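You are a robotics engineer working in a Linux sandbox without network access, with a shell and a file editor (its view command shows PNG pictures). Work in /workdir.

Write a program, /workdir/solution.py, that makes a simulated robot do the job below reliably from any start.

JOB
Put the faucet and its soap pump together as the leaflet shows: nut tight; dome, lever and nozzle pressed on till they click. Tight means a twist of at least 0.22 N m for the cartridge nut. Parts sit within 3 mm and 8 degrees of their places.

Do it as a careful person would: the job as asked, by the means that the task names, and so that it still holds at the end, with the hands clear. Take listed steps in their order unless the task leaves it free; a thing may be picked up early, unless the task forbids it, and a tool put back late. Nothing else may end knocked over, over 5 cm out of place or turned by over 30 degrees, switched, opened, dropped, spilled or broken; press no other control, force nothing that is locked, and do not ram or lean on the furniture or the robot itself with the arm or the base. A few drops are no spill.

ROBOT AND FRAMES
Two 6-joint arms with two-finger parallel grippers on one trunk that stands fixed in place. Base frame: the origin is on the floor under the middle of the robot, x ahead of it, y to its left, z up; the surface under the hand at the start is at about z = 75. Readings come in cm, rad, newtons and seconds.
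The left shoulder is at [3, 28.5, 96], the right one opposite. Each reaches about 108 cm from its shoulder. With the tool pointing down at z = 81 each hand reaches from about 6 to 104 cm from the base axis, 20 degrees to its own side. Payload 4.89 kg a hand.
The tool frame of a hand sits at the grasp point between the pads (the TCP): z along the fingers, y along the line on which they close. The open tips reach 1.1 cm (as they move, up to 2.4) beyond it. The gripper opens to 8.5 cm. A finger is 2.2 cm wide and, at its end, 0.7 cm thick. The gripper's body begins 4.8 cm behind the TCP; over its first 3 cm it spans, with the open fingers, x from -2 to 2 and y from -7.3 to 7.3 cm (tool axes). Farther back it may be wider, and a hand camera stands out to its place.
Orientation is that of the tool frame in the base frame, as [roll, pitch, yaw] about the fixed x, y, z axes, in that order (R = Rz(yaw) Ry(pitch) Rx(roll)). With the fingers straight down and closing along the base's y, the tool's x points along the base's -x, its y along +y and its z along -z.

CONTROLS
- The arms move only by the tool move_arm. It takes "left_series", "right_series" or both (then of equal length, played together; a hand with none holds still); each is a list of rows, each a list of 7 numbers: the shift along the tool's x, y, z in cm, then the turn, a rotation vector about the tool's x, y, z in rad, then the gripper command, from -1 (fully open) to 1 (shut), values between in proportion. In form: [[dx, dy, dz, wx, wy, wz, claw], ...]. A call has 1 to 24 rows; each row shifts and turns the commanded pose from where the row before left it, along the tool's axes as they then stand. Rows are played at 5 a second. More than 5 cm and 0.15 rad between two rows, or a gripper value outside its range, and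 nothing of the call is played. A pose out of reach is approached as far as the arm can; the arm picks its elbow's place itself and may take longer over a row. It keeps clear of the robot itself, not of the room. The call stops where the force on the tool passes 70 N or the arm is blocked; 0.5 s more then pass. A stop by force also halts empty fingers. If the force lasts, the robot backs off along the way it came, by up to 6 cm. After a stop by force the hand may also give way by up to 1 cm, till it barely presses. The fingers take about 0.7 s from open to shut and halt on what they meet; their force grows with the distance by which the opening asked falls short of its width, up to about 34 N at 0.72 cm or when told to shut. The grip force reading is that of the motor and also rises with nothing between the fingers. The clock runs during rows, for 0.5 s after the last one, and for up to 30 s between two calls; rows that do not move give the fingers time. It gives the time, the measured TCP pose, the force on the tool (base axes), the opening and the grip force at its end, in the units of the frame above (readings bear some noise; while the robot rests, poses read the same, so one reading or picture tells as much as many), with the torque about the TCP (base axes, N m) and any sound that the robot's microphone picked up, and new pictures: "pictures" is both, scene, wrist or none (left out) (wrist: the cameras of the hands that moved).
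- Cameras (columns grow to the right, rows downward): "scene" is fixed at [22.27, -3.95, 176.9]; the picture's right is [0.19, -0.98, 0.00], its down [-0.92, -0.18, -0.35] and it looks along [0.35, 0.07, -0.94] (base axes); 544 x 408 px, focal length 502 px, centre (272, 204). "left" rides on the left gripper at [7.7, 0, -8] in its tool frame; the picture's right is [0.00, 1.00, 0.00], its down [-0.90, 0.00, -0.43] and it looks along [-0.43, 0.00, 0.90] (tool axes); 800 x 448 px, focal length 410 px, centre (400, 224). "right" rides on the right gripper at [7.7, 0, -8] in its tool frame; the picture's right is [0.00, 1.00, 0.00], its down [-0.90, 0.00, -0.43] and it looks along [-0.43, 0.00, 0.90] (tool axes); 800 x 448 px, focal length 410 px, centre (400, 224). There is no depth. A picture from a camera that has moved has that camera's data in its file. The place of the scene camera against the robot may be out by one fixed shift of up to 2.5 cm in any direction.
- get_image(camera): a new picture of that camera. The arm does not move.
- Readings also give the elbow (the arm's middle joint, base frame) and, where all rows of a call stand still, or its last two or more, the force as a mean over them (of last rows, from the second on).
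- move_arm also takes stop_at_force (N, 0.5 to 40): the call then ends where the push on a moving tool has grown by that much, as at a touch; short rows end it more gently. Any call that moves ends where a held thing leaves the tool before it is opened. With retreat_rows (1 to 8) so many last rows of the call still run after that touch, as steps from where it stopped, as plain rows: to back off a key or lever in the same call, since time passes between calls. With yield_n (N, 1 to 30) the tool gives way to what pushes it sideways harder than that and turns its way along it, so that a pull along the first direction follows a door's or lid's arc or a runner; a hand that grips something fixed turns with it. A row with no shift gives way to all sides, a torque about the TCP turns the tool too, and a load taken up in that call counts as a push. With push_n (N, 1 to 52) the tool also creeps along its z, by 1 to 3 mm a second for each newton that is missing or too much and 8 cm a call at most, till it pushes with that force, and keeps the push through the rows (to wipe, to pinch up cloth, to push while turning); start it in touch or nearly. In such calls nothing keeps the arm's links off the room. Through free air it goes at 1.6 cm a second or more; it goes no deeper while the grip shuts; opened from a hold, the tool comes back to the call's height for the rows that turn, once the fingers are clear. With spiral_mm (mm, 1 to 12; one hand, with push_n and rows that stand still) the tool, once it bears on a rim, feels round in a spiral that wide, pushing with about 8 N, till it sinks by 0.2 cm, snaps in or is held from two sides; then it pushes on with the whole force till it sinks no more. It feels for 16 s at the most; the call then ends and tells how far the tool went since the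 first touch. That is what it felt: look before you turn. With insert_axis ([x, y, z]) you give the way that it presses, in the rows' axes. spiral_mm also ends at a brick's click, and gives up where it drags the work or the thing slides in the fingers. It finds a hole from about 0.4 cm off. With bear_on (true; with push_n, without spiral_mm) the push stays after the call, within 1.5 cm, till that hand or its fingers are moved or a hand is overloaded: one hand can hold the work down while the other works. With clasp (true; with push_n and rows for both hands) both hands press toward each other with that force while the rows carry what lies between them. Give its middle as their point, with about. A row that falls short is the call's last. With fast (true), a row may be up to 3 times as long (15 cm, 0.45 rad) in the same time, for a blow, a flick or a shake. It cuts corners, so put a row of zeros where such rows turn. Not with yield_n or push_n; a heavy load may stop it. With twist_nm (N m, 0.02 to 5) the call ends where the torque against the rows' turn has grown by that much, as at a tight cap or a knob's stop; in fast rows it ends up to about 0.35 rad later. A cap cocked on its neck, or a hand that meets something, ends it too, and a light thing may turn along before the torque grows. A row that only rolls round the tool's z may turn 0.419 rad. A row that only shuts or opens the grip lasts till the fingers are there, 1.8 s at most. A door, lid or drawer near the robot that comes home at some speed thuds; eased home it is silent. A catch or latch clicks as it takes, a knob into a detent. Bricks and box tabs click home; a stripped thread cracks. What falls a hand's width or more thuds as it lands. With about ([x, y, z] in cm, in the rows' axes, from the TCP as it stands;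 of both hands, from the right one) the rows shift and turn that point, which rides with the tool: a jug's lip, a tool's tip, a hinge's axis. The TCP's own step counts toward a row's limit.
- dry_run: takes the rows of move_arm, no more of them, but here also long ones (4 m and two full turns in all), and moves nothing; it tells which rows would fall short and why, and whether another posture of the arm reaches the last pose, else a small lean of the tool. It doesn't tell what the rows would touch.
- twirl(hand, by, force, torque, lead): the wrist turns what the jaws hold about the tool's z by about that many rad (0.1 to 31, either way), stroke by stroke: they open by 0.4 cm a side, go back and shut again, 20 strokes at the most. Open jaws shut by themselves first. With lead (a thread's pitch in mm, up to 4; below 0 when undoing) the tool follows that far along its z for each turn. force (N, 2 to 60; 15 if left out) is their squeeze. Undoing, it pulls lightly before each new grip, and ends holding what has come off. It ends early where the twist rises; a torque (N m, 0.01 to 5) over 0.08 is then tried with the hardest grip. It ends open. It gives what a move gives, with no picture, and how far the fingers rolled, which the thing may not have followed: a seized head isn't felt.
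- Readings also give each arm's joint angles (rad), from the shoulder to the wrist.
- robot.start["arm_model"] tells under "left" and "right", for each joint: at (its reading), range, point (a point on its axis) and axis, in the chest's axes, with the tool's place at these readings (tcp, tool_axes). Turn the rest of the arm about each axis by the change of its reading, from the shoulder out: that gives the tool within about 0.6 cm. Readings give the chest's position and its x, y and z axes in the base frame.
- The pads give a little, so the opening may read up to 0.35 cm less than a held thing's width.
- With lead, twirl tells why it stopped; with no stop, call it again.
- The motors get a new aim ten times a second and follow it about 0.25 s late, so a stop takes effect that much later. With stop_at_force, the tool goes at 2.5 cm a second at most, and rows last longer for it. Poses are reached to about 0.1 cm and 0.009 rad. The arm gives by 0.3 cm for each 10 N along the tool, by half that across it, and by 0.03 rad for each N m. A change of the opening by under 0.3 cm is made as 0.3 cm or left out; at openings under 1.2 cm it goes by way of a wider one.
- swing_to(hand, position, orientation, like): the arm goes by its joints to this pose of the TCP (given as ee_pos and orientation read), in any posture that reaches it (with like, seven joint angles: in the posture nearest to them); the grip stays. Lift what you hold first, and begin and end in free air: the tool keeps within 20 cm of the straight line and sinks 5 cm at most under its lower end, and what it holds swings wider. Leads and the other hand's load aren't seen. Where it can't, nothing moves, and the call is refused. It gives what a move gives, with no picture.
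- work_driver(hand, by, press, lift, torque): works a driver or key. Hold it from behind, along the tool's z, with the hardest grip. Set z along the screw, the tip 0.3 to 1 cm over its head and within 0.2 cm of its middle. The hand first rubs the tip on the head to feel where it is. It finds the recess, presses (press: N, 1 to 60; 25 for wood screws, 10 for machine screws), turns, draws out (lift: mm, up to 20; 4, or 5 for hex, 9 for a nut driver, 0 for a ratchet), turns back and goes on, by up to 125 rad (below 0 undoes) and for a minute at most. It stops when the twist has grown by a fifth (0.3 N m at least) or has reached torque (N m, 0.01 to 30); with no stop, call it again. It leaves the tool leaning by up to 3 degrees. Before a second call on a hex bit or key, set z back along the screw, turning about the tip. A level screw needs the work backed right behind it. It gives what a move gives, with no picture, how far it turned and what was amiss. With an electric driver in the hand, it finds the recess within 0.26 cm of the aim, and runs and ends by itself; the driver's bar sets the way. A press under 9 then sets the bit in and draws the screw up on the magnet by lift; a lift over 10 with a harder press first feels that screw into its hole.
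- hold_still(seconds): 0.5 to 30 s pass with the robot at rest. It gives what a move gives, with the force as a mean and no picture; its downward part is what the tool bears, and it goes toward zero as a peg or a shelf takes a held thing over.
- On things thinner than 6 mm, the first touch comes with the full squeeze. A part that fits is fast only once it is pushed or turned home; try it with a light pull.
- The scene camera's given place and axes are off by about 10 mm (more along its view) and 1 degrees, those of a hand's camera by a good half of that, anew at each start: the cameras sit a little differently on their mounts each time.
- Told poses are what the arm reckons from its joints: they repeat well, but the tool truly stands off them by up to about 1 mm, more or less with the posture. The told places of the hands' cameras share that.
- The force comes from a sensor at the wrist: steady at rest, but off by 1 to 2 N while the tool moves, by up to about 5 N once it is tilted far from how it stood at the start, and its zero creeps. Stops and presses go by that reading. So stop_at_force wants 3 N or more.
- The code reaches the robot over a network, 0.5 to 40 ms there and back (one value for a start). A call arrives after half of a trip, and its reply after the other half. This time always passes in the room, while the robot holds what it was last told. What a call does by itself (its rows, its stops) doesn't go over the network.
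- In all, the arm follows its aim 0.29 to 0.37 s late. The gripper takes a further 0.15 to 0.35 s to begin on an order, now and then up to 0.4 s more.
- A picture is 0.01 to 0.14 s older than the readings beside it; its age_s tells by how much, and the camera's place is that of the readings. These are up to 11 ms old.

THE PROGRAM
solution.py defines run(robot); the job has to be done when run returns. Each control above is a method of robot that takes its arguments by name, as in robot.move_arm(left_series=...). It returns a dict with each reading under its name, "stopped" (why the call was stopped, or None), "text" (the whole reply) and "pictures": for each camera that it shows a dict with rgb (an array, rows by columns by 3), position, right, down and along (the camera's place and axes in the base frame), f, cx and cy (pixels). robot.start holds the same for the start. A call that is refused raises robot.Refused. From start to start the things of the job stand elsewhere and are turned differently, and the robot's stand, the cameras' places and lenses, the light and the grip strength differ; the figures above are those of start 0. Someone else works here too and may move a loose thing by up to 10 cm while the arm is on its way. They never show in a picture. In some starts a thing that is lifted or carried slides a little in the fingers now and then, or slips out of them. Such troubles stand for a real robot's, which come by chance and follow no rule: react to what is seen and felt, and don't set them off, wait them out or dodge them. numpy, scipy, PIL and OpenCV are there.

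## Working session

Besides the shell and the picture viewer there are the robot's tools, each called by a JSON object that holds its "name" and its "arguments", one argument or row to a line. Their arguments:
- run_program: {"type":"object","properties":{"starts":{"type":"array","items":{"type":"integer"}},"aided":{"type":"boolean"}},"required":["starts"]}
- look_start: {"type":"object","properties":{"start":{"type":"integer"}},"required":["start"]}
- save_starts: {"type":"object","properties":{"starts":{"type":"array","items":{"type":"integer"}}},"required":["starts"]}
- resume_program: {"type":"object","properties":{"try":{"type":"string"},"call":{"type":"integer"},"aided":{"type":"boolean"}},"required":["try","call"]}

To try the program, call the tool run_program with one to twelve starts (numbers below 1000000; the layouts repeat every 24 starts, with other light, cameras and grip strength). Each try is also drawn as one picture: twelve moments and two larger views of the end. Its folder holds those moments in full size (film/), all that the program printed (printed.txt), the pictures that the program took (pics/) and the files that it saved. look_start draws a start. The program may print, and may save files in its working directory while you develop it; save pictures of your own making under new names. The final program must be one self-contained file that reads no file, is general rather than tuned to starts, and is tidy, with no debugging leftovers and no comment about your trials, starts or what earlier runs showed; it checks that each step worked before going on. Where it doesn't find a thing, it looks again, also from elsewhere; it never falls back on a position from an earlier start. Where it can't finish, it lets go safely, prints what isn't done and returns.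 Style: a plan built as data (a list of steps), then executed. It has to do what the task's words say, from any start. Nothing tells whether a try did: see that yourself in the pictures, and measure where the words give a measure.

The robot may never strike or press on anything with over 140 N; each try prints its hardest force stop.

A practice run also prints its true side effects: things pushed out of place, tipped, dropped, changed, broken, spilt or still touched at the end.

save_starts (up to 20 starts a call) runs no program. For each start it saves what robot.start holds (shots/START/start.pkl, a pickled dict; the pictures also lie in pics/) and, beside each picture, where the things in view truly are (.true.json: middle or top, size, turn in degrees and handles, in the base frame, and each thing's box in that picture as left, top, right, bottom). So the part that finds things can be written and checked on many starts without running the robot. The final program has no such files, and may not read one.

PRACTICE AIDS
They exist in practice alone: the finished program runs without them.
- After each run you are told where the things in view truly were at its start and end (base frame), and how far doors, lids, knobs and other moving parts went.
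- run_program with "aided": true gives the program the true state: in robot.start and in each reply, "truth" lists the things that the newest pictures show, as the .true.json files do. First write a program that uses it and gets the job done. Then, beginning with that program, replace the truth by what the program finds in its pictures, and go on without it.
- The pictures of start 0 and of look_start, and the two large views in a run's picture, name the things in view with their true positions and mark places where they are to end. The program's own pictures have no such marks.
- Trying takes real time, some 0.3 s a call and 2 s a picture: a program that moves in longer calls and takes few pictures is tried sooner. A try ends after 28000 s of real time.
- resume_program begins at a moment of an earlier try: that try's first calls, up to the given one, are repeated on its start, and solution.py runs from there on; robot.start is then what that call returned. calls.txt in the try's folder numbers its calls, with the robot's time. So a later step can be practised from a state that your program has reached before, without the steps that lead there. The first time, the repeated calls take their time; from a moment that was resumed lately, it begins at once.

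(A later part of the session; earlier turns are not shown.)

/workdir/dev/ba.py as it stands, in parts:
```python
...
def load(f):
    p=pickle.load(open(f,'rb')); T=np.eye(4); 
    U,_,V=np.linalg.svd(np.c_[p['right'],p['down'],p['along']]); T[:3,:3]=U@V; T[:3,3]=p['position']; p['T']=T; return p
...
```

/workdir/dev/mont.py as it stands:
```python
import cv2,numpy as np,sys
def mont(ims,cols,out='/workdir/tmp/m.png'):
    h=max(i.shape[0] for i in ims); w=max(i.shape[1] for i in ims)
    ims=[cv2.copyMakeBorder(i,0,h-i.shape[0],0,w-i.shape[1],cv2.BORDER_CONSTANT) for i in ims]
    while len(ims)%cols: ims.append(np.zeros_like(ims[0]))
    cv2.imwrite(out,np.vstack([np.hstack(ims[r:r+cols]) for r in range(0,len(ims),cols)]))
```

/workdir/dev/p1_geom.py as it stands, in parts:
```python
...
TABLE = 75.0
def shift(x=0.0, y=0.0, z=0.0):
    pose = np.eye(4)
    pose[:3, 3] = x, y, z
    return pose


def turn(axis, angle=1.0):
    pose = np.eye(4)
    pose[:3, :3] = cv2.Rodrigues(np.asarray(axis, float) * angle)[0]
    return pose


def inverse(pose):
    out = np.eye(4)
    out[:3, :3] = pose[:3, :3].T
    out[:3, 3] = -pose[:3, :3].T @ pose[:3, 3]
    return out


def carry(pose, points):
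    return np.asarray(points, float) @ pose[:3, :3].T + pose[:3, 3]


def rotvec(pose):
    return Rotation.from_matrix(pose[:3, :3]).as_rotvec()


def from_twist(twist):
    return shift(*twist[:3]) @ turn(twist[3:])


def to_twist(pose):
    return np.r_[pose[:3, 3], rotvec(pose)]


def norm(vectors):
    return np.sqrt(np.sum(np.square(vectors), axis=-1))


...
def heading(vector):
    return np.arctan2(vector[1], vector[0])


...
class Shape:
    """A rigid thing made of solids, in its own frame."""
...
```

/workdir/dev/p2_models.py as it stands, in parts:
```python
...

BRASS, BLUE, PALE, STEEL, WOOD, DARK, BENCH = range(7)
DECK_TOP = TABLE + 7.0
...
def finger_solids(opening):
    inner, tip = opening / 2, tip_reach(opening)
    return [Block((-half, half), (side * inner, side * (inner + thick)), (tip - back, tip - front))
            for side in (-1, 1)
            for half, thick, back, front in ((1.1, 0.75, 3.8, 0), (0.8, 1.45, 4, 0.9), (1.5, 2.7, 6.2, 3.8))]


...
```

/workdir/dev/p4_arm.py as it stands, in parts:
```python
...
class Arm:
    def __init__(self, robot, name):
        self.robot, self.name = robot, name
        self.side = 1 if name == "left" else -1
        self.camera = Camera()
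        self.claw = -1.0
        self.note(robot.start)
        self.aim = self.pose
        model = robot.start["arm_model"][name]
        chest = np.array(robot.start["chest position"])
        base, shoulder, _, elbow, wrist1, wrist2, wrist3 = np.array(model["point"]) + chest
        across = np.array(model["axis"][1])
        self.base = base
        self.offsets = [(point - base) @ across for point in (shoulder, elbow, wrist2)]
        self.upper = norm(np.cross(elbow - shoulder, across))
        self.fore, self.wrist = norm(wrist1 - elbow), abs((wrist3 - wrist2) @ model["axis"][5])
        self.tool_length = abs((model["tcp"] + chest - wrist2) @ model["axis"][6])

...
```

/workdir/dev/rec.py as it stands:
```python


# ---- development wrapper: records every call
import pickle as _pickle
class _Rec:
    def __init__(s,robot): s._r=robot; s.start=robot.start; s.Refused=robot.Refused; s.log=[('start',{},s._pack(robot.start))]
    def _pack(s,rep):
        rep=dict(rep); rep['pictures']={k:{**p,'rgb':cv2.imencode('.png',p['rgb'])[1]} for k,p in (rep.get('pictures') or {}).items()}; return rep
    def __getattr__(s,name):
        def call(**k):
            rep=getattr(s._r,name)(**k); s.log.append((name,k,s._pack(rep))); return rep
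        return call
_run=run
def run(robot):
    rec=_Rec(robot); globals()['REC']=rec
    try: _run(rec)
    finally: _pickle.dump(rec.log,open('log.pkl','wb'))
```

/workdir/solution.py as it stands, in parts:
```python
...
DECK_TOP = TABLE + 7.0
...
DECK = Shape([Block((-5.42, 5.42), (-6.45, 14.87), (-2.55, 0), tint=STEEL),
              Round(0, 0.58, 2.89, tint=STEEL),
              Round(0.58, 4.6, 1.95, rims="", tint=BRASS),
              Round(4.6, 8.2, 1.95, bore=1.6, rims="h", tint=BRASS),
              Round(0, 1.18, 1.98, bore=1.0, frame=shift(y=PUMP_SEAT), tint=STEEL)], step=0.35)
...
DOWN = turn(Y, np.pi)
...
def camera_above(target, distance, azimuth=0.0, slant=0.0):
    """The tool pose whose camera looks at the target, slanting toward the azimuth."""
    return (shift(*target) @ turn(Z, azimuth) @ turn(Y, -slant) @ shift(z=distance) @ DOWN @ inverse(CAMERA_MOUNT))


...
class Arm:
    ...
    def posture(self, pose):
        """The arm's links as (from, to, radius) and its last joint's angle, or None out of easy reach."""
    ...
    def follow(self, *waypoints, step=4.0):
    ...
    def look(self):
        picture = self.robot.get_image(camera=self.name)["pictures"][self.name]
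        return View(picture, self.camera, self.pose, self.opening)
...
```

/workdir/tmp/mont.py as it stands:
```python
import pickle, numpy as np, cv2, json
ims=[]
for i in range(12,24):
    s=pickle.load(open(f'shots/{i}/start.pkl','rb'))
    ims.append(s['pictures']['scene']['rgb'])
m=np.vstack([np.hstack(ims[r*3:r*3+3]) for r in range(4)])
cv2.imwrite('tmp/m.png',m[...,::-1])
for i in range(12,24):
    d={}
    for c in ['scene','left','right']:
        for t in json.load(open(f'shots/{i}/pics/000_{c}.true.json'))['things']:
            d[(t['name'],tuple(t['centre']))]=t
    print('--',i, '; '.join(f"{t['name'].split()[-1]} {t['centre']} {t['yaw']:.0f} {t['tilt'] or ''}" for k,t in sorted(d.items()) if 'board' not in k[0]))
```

View /workdir/tmp/m.png

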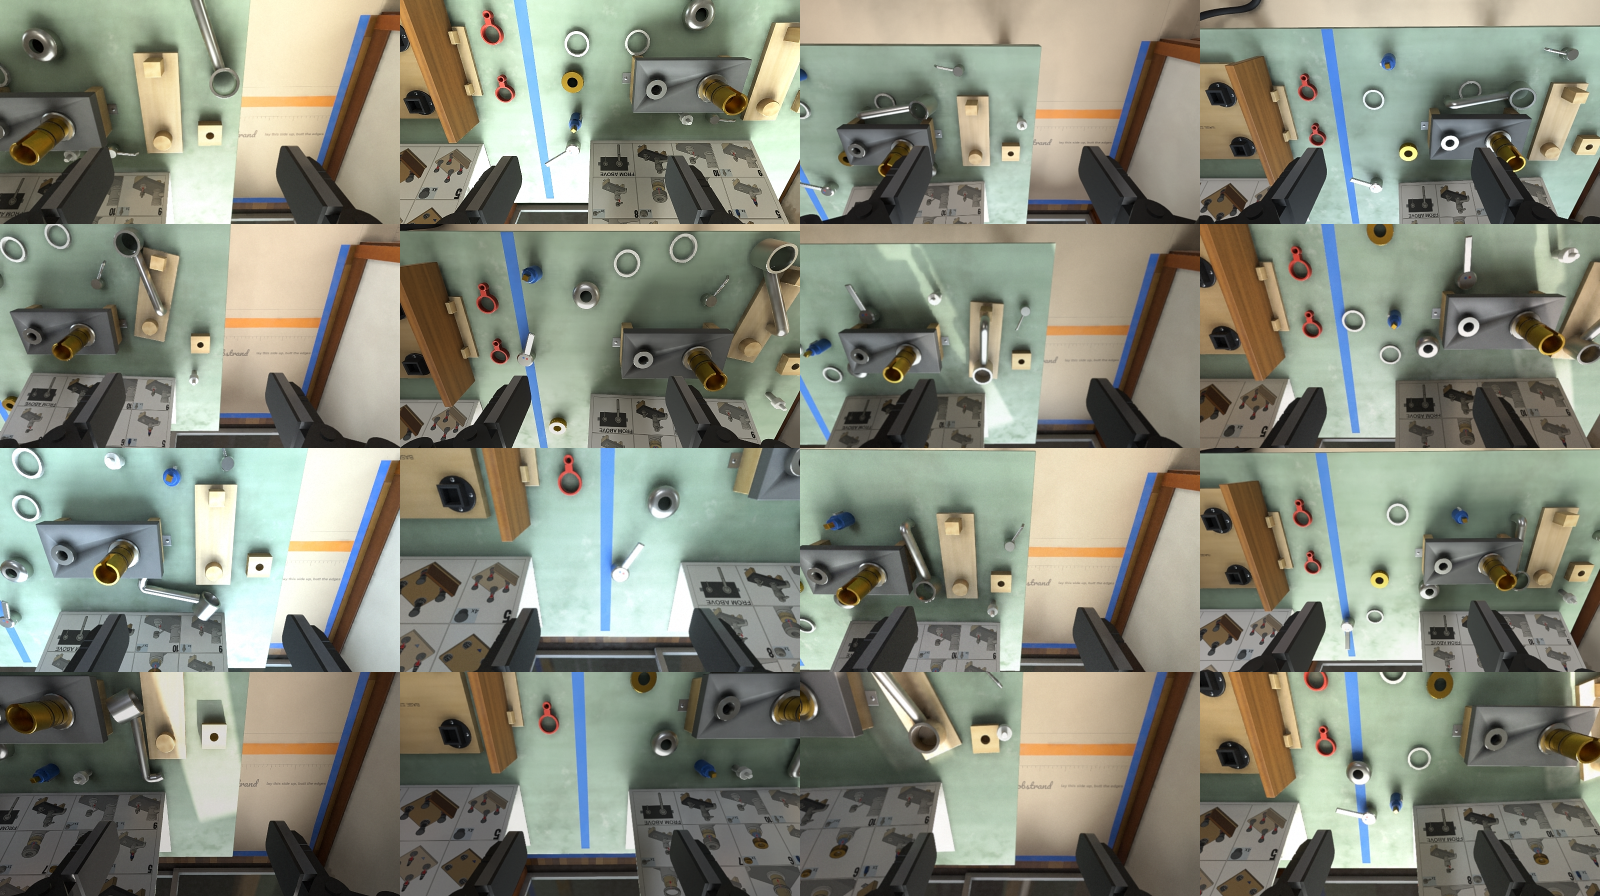

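```bash
cd /workdir; cat > dev/p3_vision.py <<'E'


# -------------------------------------------------------------------------------------- vision

BINS = 8
CELL = 0.3
LEVEL = 0.4


@dataclass
class Thing:
    """A shape at a pose, with how well the pictures bear it out (0 to 1)."""
    shape: Shape
    pose: np.ndarray
    score: float = 0.0

    @property
    def middle(self):
        return carry(self.pose, self.shape.middle)

    @property
    def skin(self):
        return carry(self.pose, self.shape.skin)

    def hides(self, points, eye):
        back = inverse(self.pose)
        return self.shape.hides(carry(back, points), carry(back, eye))

    def distance(self, points):
        return self.shape.distance(carry(inverse(self.pose), points))


@dataclass
class Camera:
    """How a hand camera truly sits against its told place."""
    correction: np.ndarray = field(default_factory=lambda: np.eye(4))


def ramp(values, zero, one):
    return np.clip((values - zero) / (one - zero), 0, 1)


def edge_strength(tensor, nx, ny):
    """The gradient along a normal, less what runs across it."""
    along = tensor[..., 0] * nx * nx + 2 * tensor[..., 1] * nx * ny + tensor[..., 2] * ny * ny
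    return np.sqrt(np.maximum(3 * along - 2 * (tensor[..., 0] + tensor[..., 2]), 0))


def saturate(strength):
    return strength ** 2 / (strength ** 2 + 49)


class View:
    """One picture of a hand camera, turned into edge and tint evidence."""

    def __init__(self, picture, camera, tool, opening):
        self.camera, self.tool = camera, tool
        self.told = shift(*picture["position"])
        self.told[:3, :3] = Rotation.from_matrix(np.c_[picture["right"], picture["down"], picture["along"]]).as_matrix()
        self.focal, self.centre = picture["f"], np.array([picture["cx"], picture["cy"]]) - 0.5
        self.fingers = Thing(Shape(finger_solids(opening), step=2.0), tool)
        rgb = cv2.GaussianBlur(np.asarray(picture["rgb"], np.float32), (0, 0), 0.8)
        self.size = np.array(rgb.shape[1::-1])
        layers = np.dstack([rgb, 2 * rgb[..., 1] - rgb[..., 0] - rgb[..., 2]])
        gx, gy = (cv2.Sobel(layers, -1, dx, 1 - dx, scale=1 / 8) for dx in (1, 0))
        gain = 220 / (cv2.GaussianBlur(rgb[..., 1], (0, 0), 6) + 60)
        self.tensor = np.dstack([(a * b).sum(2) * gain ** 2 for a, b in ((gx, gx), (gx, gy), (gy, gy))])
        red, green, blue = np.log(rgb + 8).transpose(2, 0, 1)
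        greenness, warmth = green - (red + blue) / 2, red - blue
        bench = ramp(greenness, 0.04, 0.08) * ramp(abs(warmth), 0.45, 0.3)
        warmth = warmth - (np.median(warmth[bench > 0.9]) if np.any(bench > 0.9) else 0)
        plain = (1 - bench) * ramp(abs(warmth), 0.35, 0.2)
        glare = ramp(rgb[..., 1], 240, 252)
        tints = {BRASS: np.maximum(ramp(warmth, 0.45, 0.8), 0.7 * glare), BLUE: ramp(warmth, -0.25, -0.55),
                 PLAIN: np.maximum(plain, 0.7 * glare), BENCH: np.maximum(bench, 0.6 * glare),
                 WOOD: np.maximum(ramp(warmth, 0.12, 0.25) * ramp(warmth, 1.1, 0.8), 0.6 * glare)}
        self.tints = np.dstack([(255 * tints[tint]).astype(np.uint8) for tint in sorted(tints)])

    @property
    def pose(self):
        return self.told @ self.camera.correction

    @property
    def eye(self):
        return self.pose[:3, 3]

    def project(self, points):
        local = carry(inverse(self.pose), points)
        return local[..., :2] / np.maximum(local[..., 2:], 0.5) * self.focal + self.centre

    def holds(self, pixels, margin=2):
        return np.all((pixels > margin) & (pixels < self.size - 1 - margin), axis=-1)

    def shows(self, points, screens=()):
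        """Which points lie in the picture, behind neither the fingers nor a screen."""
        seen = self.holds(self.project(points))
        for screen in (self.fingers, *screens):
            if seen.any():
                seen[seen] = ~screen.hides(points[seen], self.eye)
        return seen

    def tint_at(self, points, tints):
        pixels = np.rint(self.project(points)).astype(int)
        return self.tints[pixels[:, 1], pixels[:, 0], tints] / 255

    def outline(self, thing, screens=()):
        """The thing's edge samples that show here, in its own frame."""
        points, directions = thing.shape.edges(carry(inverse(thing.pose), self.eye))
        seen = self.shows(carry(thing.pose, points), screens)
        return points[seen], directions[seen]

    def match(self, points, directions, width):
        """For edge samples: their picture normals, the offsets of the edges near them, and trust in those."""
        pixels = self.project(points)
        along = self.project(points + 0.01 * directions) - pixels
        normals = np.c_[-along[:, 1], along[:, 0]] / (norm(along)[:, None] + 1e-12)
        steps = np.arange(-int(2.5 * width + 2), int(2.5 * width + 2) + 0.1, 0.5 if width < 3 else 1.0)
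        probes = (pixels[:, None] + steps[:, None] * normals[:, None]).astype(np.float32)
        strength = edge_strength(cv2.remap(self.tensor, probes, None, cv2.INTER_CUBIC), normals[:, :1], normals[:, 1:])
        before, here, after = strength[:, :-2], strength[:, 1:-1], strength[:, 2:]
        peak = (here > before) & (here >= after)
        fraction = np.where(peak, 0.5 * (before - after) / np.minimum(before - 2 * here + after, -1e-6), 0)
        offsets = steps[1:-1] + fraction * (steps[1] - steps[0])
        weights = peak * saturate(here) * np.exp(-0.5 * (offsets / width) ** 2)
        total = weights.sum(1)
        return normals, (weights * offsets).sum(1) / (total + 1e-9), np.minimum(total, 1)

    def open_area(self, screens, height):
        """A picture mask of where points at this height are not covered by the fingers or a screen."""
        mask = np.full(self.size[::-1], 255, np.uint8)
        for screen in (self.fingers, *screens):
            for solid in screen.shape.solids:
                points = carry(screen.pose, solid.skin(2.0))
                points = points[(points[:, 2] > height + 0.3) & (carry(inverse(self.pose), points)[:, 2] > 0.5)]
                if len(points) > 2:
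                    cv2.fillConvexPoly(mask, cv2.convexHull(self.project(points).astype(np.int32)), 0)
        return cv2.erode(mask, np.ones((5, 5), np.uint8))

    def level_edges(self):
        """For each direction bin, how near each pixel is to a level edge that runs that way."""
        pose = self.pose
        spot = pose[:3, 3] + pose[:3, 2] * (pose[2, 3] - TABLE) / max(-pose[2, 2], 0.3)
        size = 2 * max(1, round(0.1 * self.focal / norm(spot - pose[:3, 3]))) + 1
        maps = []
        for angle in np.arange(BINS) * np.pi / BINS:
            dx, dy = self.project(spot + turn(Z, angle)[:3, 0]) - self.project(spot)
            strength = edge_strength(self.tensor, *np.float32([-dy, dx] / np.hypot(dx, dy)))
            maps.append(cv2.dilate((255 * saturate(0.7 * strength)).astype(np.uint8), np.ones((size, size), np.uint8)))
        return np.dstack(maps)


def fit(thing, views, slack, widths, screens=(), axes=None, camera=None):
    """The thing moved till its edges lie on those in the views.

    slack is how far it may shift along and turn about the axes (of the base, by default); widths are
    the search ranges in pixels, one for each round. A given camera is calibrated along the way.
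    """
    pivot = shift(*thing.middle) if axes is None else axes
    stiffness = 1 / np.r_[slack, [1.0] * 3, [0.02] * 3] ** 2
    twist, moved = np.zeros(6), thing
    for round_, width in enumerate(widths):
        if round_ % 3 == 0:
            outlines = [view.outline(moved, screens) for view in views]
        state = np.r_[twist, np.zeros(6) if camera is None else to_twist(camera.correction)]
        hessian, pull = np.diag(stiffness), -stiffness * state
        for view, (points, directions) in zip(views, outlines):
            if len(points) == 0:
                continue
            points = carry(moved.pose, points)
            normals, offsets, trust = view.match(points, directions @ moved.pose[:3, :3].T, width)
            local = carry(inverse(view.pose), points)
            slope = np.c_[normals, -np.sum(normals * local[:, :2], axis=1) / local[:, 2]] * view.focal / local[:, 2:]
            slope_at_pivot = slope @ view.pose[:3, :3].T @ pivot[:3, :3]
            jacobian = np.c_[slope_at_pivot, np.cross(carry(inverse(pivot), points) - twist[:3], slope_at_pivot),
                             np.c_[slope, np.cross(local, slope)] * -float(view.camera is camera)]
            weighted = jacobian.T * (trust / (trust + 0.3) / (3 * max(width, 1)) ** 2)
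            hessian, pull = hessian + weighted @ jacobian, pull + weighted @ offsets
        step = np.linalg.solve(hessian, pull)
        twist = np.r_[twist[:3] + step[:3], rotvec(turn(step[3:6]) @ turn(twist[3:]))]
        moved = Thing(thing.shape, pivot @ from_twist(twist) @ inverse(pivot) @ thing.pose)
        if camera is not None:
            camera.correction = camera.correction @ from_twist(step[6:])
    moved.score = support(moved, views, screens)
    return moved


def support(thing, views, screens=()):
    """How well the views show the thing's edges and tints at its pose, from 0 to 1."""
    edges, tints = [], []
    for view in views:
        points, directions = view.outline(thing, screens)
        if len(points):
            width = max(1.0, 0.06 * view.focal / norm(thing.middle - view.eye))
            edges.append(view.match(carry(thing.pose, points), directions @ thing.pose[:3, :3].T, width)[2])
        points, kinds = top_face(thing)
        seen = view.shows(points, (thing, *screens))
        tints.append(view.tint_at(points[seen], kinds[seen]))
    if sum(map(len, edges)) < 20 or sum(map(len, tints)) < 3:
        return 0.0
    return np.concatenate(edges).mean() * (0.4 + 0.6 * np.concatenate(tints).mean())


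def top_face(thing):
    """Points well inside what shows of a thing from straight above, with their tints."""
    skin = thing.skin
    low, high = skin.min(0), skin.max(0)
    step = np.clip(np.sqrt(np.prod((high - low)[:2])) / 14, 0.2, 1.5)
    grid = np.mgrid[low[0]:high[0]:step, low[1]:high[1]:step].reshape(2, -1).T
    points = np.c_[grid, np.full(len(grid), high[2] + 0.1)]
    live = np.arange(len(points))
    while len(live):
        gap = thing.distance(points[live])
        points[live, 2] -= np.where(gap > 0.02, np.maximum(gap, 0.06), 0)
        live = live[(gap > 0.02) & (points[live, 2] > low[2])]
    points = points[thing.distance(points - 0.25 * Z) < -0.1]
    local = carry(inverse(thing.pose), points)
    nearest = np.argmin([solid.distance(local) for solid in thing.shape.solids], axis=0)
    return points, np.array([solid.tint for solid in thing.shape.solids])[nearest]


class Atlas:
    """The views laid over each other on a grid of the table, one map for each height."""

    def __init__(self, views, low, high, screens=(), rim=13.0):
        self.views, self.screens = views, screens
        self.rim = int(rim / CELL) + 1
        self.origin = np.asarray(low, float)[:2]
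        self.cells = np.ceil((np.asarray(high)[:2] - self.origin) / CELL).astype(int) + 1
        self.evidence = [np.dstack([view.level_edges(), view.tints]) for view in views]
        self.maps = {}

    def level(self, index):
        if index not in self.maps:
            height = TABLE + index * LEVEL
            grid = np.indices(self.cells + 2 * self.rim).transpose(1, 2, 0) - self.rim
            points = np.dstack([self.origin + CELL * grid, np.full(grid.shape[:2], height)])
            total = np.zeros((*grid.shape[:2], self.evidence[0].shape[2]), np.float32)
            weights = np.zeros(grid.shape[:2], np.float32)
            for view, evidence in zip(self.views, self.evidence):
                pixels = view.project(points).astype(np.float32)
                steepness = (view.eye[2] - height) / norm(view.eye - points)
                weight = cv2.remap(view.open_area(self.screens, height), pixels, None, cv2.INTER_NEAREST) / 255
                weight = (weight * steepness ** 4).astype(np.float32)
                total += weight[..., None] * cv2.remap(evidence, pixels, None, cv2.INTER_NEAREST)
                weights += weight
            mean = (total + 0.05 * 70) / (weights[..., None] + 0.05)
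            self.maps[index] = np.ascontiguousarray(mean.transpose(2, 0, 1).astype(np.uint16))
        return self.maps[index]

    def mean(self, points, channels):
        """For each cell, the mean evidence at the points if they were laid down there."""
        total = np.zeros(self.cells, np.uint16)
        corners = np.rint(points[:, :2] / CELL).astype(int) + self.rim
        levels = np.rint((points[:, 2] - TABLE) / LEVEL).astype(int)
        for (i, j), level, channel in zip(corners, levels, channels):
            total += self.level(level)[channel, i:i + self.cells[0], j:j + self.cells[1]]
        return total.astype(np.float32) / (255 * max(len(points), 1))

    def search(self, shape, rests, yaws, count):
        """The likeliest few places of the shape, lying in one of its resting poses at one of the yaws."""
        found = []
        for rest in rests:
            rest = shift(*-carry(rest, shape.middle)[:2]) @ rest
            points, directions = shape.edges(carry(inverse(rest), (TABLE + 300) * Z))
            points, directions = carry(rest, points), directions @ rest[:3, :3].T
            level = np.flatnonzero(abs(directions[:, 2]) < 0.6)
            level = thin(level, 120)
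            points, angles = points[level], heading(directions[level].T)
            face, kinds = (thin(column, 30) for column in top_face(Thing(shape, rest)))
            best, best_yaw = np.zeros(self.cells, np.float32), np.zeros(self.cells)
            for yaw in yaws:
                edges = self.mean(carry(turn(Z, yaw), points), np.rint((angles + yaw) * BINS / np.pi).astype(int) % BINS)
                score = edges * (0.3 + 0.7 * self.mean(carry(turn(Z, yaw), face), BINS + kinds))
                best_yaw[score > best] = yaw
                best = np.maximum(best, score)
            peaks = np.argwhere(best == cv2.dilate(best, np.ones((7, 7), np.uint8)))
            for i, j in peaks[np.argsort(-best[tuple(peaks.T)])[:count]]:
                pose = shift(*(self.origin + CELL * np.array([i, j]))) @ turn(Z, best_yaw[i, j]) @ rest
                found.append(Thing(shape, pose, best[i, j]))
        return sorted(found, key=lambda thing: -thing.score)[:count]


def thin(items, count):
    return items[np.linspace(0, len(items) - 1, min(count, len(items))).astype(int)]


def all_yaws(shape):
    return np.linspace(-np.pi, np.pi, int(2 * np.pi * shape.reach / 0.45), endpoint=False)
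E
sed -i 's/^BRASS, BLUE, PALE, STEEL, WOOD, DARK, BENCH = range(7)/BRASS, BLUE, PLAIN, WOOD, BENCH = range(5)/; s/PALE/PLAIN/g; s/STEEL/PLAIN/g' dev/p2_models.py
cat > dev/util.py <<'E'
import sys,glob,pickle,json,time,types; sys.path.insert(0,'/workdir/dev')
from mont import mont
import numpy as np,cv2
np.set_printoptions(precision=2,suppress=True,linewidth=200)
def source(): return ''.join(open(f).read() for f in sorted(glob.glob('/workdir/dev/p[0-9]_*.py')))
def module():
    m=types.ModuleType('sol'); sys.modules['sol']=m; open('/workdir/tmp/sol_src.py','w').write(source()); exec(compile(source(),'/workdir/tmp/sol_src.py','exec'),m.__dict__)
    init=m.View.__init__
    def new(s,pic,*a,**k): init(s,pic,*a,**k); s.rgb=pic['rgb']
    m.View.__init__=new
    return m
def unpack(rep):
    rep=dict(rep); rep['pictures']={k:{**p,'rgb':cv2.imdecode(p['rgb'],1)} for k,p in rep['pictures'].items()}; return rep
def loadlog(run): return [(n,k,unpack(r)) for n,k,r in pickle.load(open(glob.glob(f'/workdir/runs/{run}*/log.pkl')[0],'rb'))]
def toolpose(S,rep,h):
    P=S.shift(*rep[h+'_ee_pos']); P[:3,:3]=S.Rotation.from_euler('xyz',rep[h+'_orientation']).as_matrix(); return P
def views_of(S,log,cams=None):
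    cams=cams or {'left':S.Camera(),'right':S.Camera()}; out=[]; last=log[0][2]
    for i,(n,k,r) in enumerate(log[1:],1):
        if 'left_ee_pos' in r: last=r
        for h,p in r['pictures'].items():
            if h!='scene':
                v=S.View(p,cams[h],toolpose(S,last,h),last[h+'_grip_width']); v.hand=h; v.call=i; v.truth=r.get('truth'); out.append(v)
    return out,cams
def overlay(S,v,things,crop=None,size=390,screens=()):
    im=np.ascontiguousarray(v.rgb[...,::-1]); M=np.array([[1.,0,0],[0,1,0]])
    if crop is not None:
        t=things[0]; c=v.project(t.middle); w=crop*v.focal/S.norm(t.middle-v.eye); s=size/(2*w)
        M=np.array([[-s,0,s*(c[0]+w)],[0,-s,s*(c[1]+w)]]); im=cv2.warpAffine(im,M,(size,size),flags=cv2.INTER_CUBIC)
    else: im=im.copy()
    for k,t in enumerate(things):
        P,_=v.outline(t,screens)
        for q in v.project(S.carry(t.pose,P))@M[:,:2].T+M[:,2]: cv2.circle(im,(int(round(q[0])),int(round(q[1]))),0 if crop is None else 1,[(255,0,255),(0,0,255),(255,255,0)][k%3],-1)
    return im
E
cat > dev/t1.py <<'E'
from util import *
S=module()
for i in range(0,24):
    s=pickle.load(open(f'/workdir/shots/{i}/start.pkl','rb'))
    o=f'{i} '
    for h in('left','right'):
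        t0=time.time()
        v=S.View(s['pictures'][h],S.Camera(),toolpose(S,s,h),8.53)
        A=S.Atlas([v],(40,-30),(90,30))
        c=A.search(S.DECK,[S.shift(z=S.DECK_TOP)],S.all_yaws(S.DECK),3)
        f=[S.fit(t,[v],[1,1,1,.02,.02,.1],(6,5,4,3,2,1.5)) for t in c]
        b=max(f,key=lambda t:t.score)
        o+=f"| {[round(float(t.score),2) for t in c]} {[round(float(t.score),2) for t in f]} {b.pose[:3,3].round(1)} {np.degrees(S.heading(b.pose[:,0])):.0f} {time.time()-t0:.1f}s"
    print(o,flush=True)
E
python3 dev/t1.py
```

```text
0 | [0.57, 0.34, 0.33] [0.76, 0.35, 0.25] [66.  -1.7 82.8] 180 0.7s| [0.58, 0.36, 0.32] [0.76, 0.3, 0.21] [66.  -2.1 82.3] 180 0.7s
1 | [0.55, 0.32, 0.31] [0.81, 0.24, 0.33] [56.8  3.4 82.1] -180 0.9s| [0.4, 0.36, 0.36] [0.69, 0.31, 0.34] [56.9  3.7 83. ] 180 0.8s
2 | [0.42, 0.34, 0.33] [0.7, 0.33, 0.26] [73.2  6.2 81.9] 0 0.8s| [0.52, 0.36, 0.35] [0.8, 0.24, 0.31] [73.7  6.5 81.5] -0 0.9s
3 | [0.39, 0.3, 0.3] [0.71, 0.3, 0.27] [ 65.7 -16.8  82.5] -180 0.6s| [0.63, 0.37, 0.32] [0.82, 0.35, 0.31] [ 66.5 -16.9  81.8] -180 0.6s
4 | [0.32, 0.28, 0.28] [0.25, 0.18, 0.19] [77.5  7.9 82.1] 3 0.6s| [0.68, 0.4, 0.39] [0.78, 0.33, 0.25] [55.7 -2.1 82.5] 180 0.5s
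5 | [0.61, 0.33, 0.33] [0.76, 0.23, 0.25] [61.1  8.  81.8] -180 1.0s| [0.52, 0.32, 0.32] [0.52, 0.24, 0.24] [62.2  7.8 81. ] -180 1.0s
6 | [0.54, 0.35, 0.32] [0.77, 0.37, 0.35] [72.2  3.5 81.3] 180 1.0s| [0.43, 0.29, 0.29] [0.72, 0.31, 0.31] [71.2  3.6 82.4] -180 1.0s
7 | [0.47, 0.33, 0.32] [0.74, 0.28, 0.25] [71.1  3.7 81.7] 180 1.0s| [0.6, 0.36, 0.35] [0.78, 0.33, 0.28] [71.1  3.8 81.6] -180 1.0s
8 | [0.57, 0.33, 0.31] [0.74, 0.35, 0.31] [ 66.7 -11.8  82.3] 180 1.0s| [0.43, 0.27, 0.26] [0.7, 0.22, 0.23] [ 67.2 -12.2  82. ] 180 0.6s
9 | [0.48, 0.29, 0.29] [0.71, 0.59, 0.24] [73.5 -2.6 82.5] 0 1.0s| [0.38, 0.35, 0.34] [0.76, 0.31, 0.26] [74.2 -3.6 81.4] -0 0.9s
10 | [0.36, 0.31, 0.3] [0.8, 0.34, 0.3] [67.  -6.4 81.4] -179 1.0s| [0.64, 0.36, 0.36] [0.81, 0.38, 0.3] [67.2 -6.5 81.7] -180 1.0s
11 | [0.29, 0.27, 0.26] [0.25, 0.28, 0.17] [84.3 13.3 81.9] 56 1.0s| [0.69, 0.4, 0.39] [0.8, 0.34, 0.27] [56.8  3.7 82.3] 180 1.0s
12 | [0.26, 0.26, 0.26] [0.21, 0.31, 0.19] [80.7  7.1 81.8] 55 0.9s| [0.69, 0.44, 0.42] [0.79, 0.34, 0.31] [57.2  3.9 81.2] -180 0.9s
13 | [0.5, 0.33, 0.31] [0.74, 0.3, 0.26] [71.5  3.  81.2] 180 0.9s| [0.53, 0.36, 0.35] [0.78, 0.35, 0.25] [72.2  3.5 81.2] 180 1.0s
14 | [0.52, 0.33, 0.31] [0.72, 0.3, 0.19] [67.1  8.6 82.1] -180 0.9s| [0.59, 0.33, 0.32] [0.72, 0.2, 0.27] [66.1  8.2 81.5] -180 1.0s
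15 | [0.57, 0.34, 0.32] [0.71, 0.3, 0.31] [66.8  4.1 82. ] -180 1.0s| [0.6, 0.36, 0.33] [0.74, 0.3, 0.31] [66.9  3.5 81.9] -180 1.0s
16 | [0.57, 0.37, 0.36] [0.78, 0.37, 0.32] [66.2 -6.8 82.6] -180 1.0s| [0.45, 0.31, 0.3] [0.71, 0.25, 0.32] [66.9 -5.7 81.4] -180 1.0s
17 | [0.61, 0.34, 0.33] [0.79, 0.35, 0.28] [62.1 -1.1 82.4] 180 1.0s| [0.31, 0.3, 0.29] [0.21, 0.23, 0.2] [84.  -9.8 81.6] 179 1.0s
18 | [0.51, 0.33, 0.32] [0.8, 0.27, 0.36] [67.6 -1.5 81.9] 180 1.0s| [0.54, 0.32, 0.3] [0.73, 0.32, 0.56] [66.8 -1.8 81.6] -180 0.9s
19 | [0.34, 0.32, 0.31] [0.75, 0.3, 0.34] [67.   3.4 81.2] -180 0.9s| [0.64, 0.38, 0.37] [0.78, 0.27, 0.35] [66.3  3.4 82.6] 180 1.0s
20 | [0.54, 0.38, 0.35] [0.77, 0.4, 0.25] [66.2  3.  82.3] 180 1.0s| [0.66, 0.35, 0.35] [0.78, 0.28, 0.29] [66.7  3.3 81.8] -179 1.0s
21 | [0.55, 0.37, 0.33] [0.82, 0.3, 0.33] [66.1 -6.5 82.7] 180 1.0s| [0.32, 0.31, 0.31] [0.23, 0.63, 0.24] [65.9 -6.1 82.5] -180 0.7s
22 | [0.42, 0.38, 0.33] [0.83, 0.41, 0.21] [56.  -7.  81.8] -180 0.7s| [0.47, 0.39, 0.37] [0.71, 0.33, 0.27] [57.  -6.9 81.6] -180 0.7s
23 | [0.34, 0.28, 0.28] [0.15, 0.18, 0.15] [76.9  2.5 81.9] -177 0.8s| [0.56, 0.35, 0.33] [0.76, 0.28, 0.25] [57.6 -6.4 81.3] 179 0.8s
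```

```bash
cd /workdir; cat > dev/collect.py <<'E'


def run(robot):
    arms=[Arm(robot,'left'),Arm(robot,'right')]
    for a in arms:
        a.follow(shift(z=max(0,108-a.pose[2,3]))@a.pose, camera_above((50,a.side*38,TABLE),43,a.side*np.pi/2))
    R=arms[1]
    R.follow(camera_above((66,-3,TABLE),43,-np.pi/2)); v=R.look()
    c=Atlas([v],(40,-25),(92,20)).search(DECK,[shift(z=DECK_TOP)],all_yaws(DECK),3)
    deck=max((fit(t,[v],[1,1,1,.02,.02,.1],(6,5,4,3,2,1.5)) for t in c),key=lambda t:t.score)
    print(deck.score,deck.pose[:3,3])
    spots=sorted((carry(deck.pose,(x,y,-7)) for x in(-12,12) for y in(-22,-2,18,38)),key=lambda p:p[1])
    truth=robot.start['truth']
    for a,mine in ((R,spots[:4]),(arms[0],spots[4:])):
        bearing=heading(deck.middle-a.base)
        for d in (-1.1,0,1.1):
            P=camera_above(carry(deck.pose,(0,4,0)),37,bearing+d,.445)
            if a.posture(P): a.follow(P); a.look()
            else: print('skip')
        for s in mine:
            for k in range(10):
                P=camera_above(s,43,a.side*np.pi/2)
                if a.posture(P): break
                s=s+2*np.r_[(a.base-s)[:2]/norm((a.base-s)[:2]),0]
            a.follow(P); a.look()
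        for d in (-.8,.8):
            P=shift(*carry(deck.pose,(0,0,8.2+5)))@turn(Z,bearing+d)@DOWN
            a.follow(shift(z=12)@P,P); a.look(); a.follow(shift(z=12)@P)
        a.follow(camera_above((50,a.side*38,TABLE),43,a.side*np.pi/2))
E
cat dev/p[0-9]_*.py dev/collect.py dev/rec.py > solution.py
```

```text
(no output)
```

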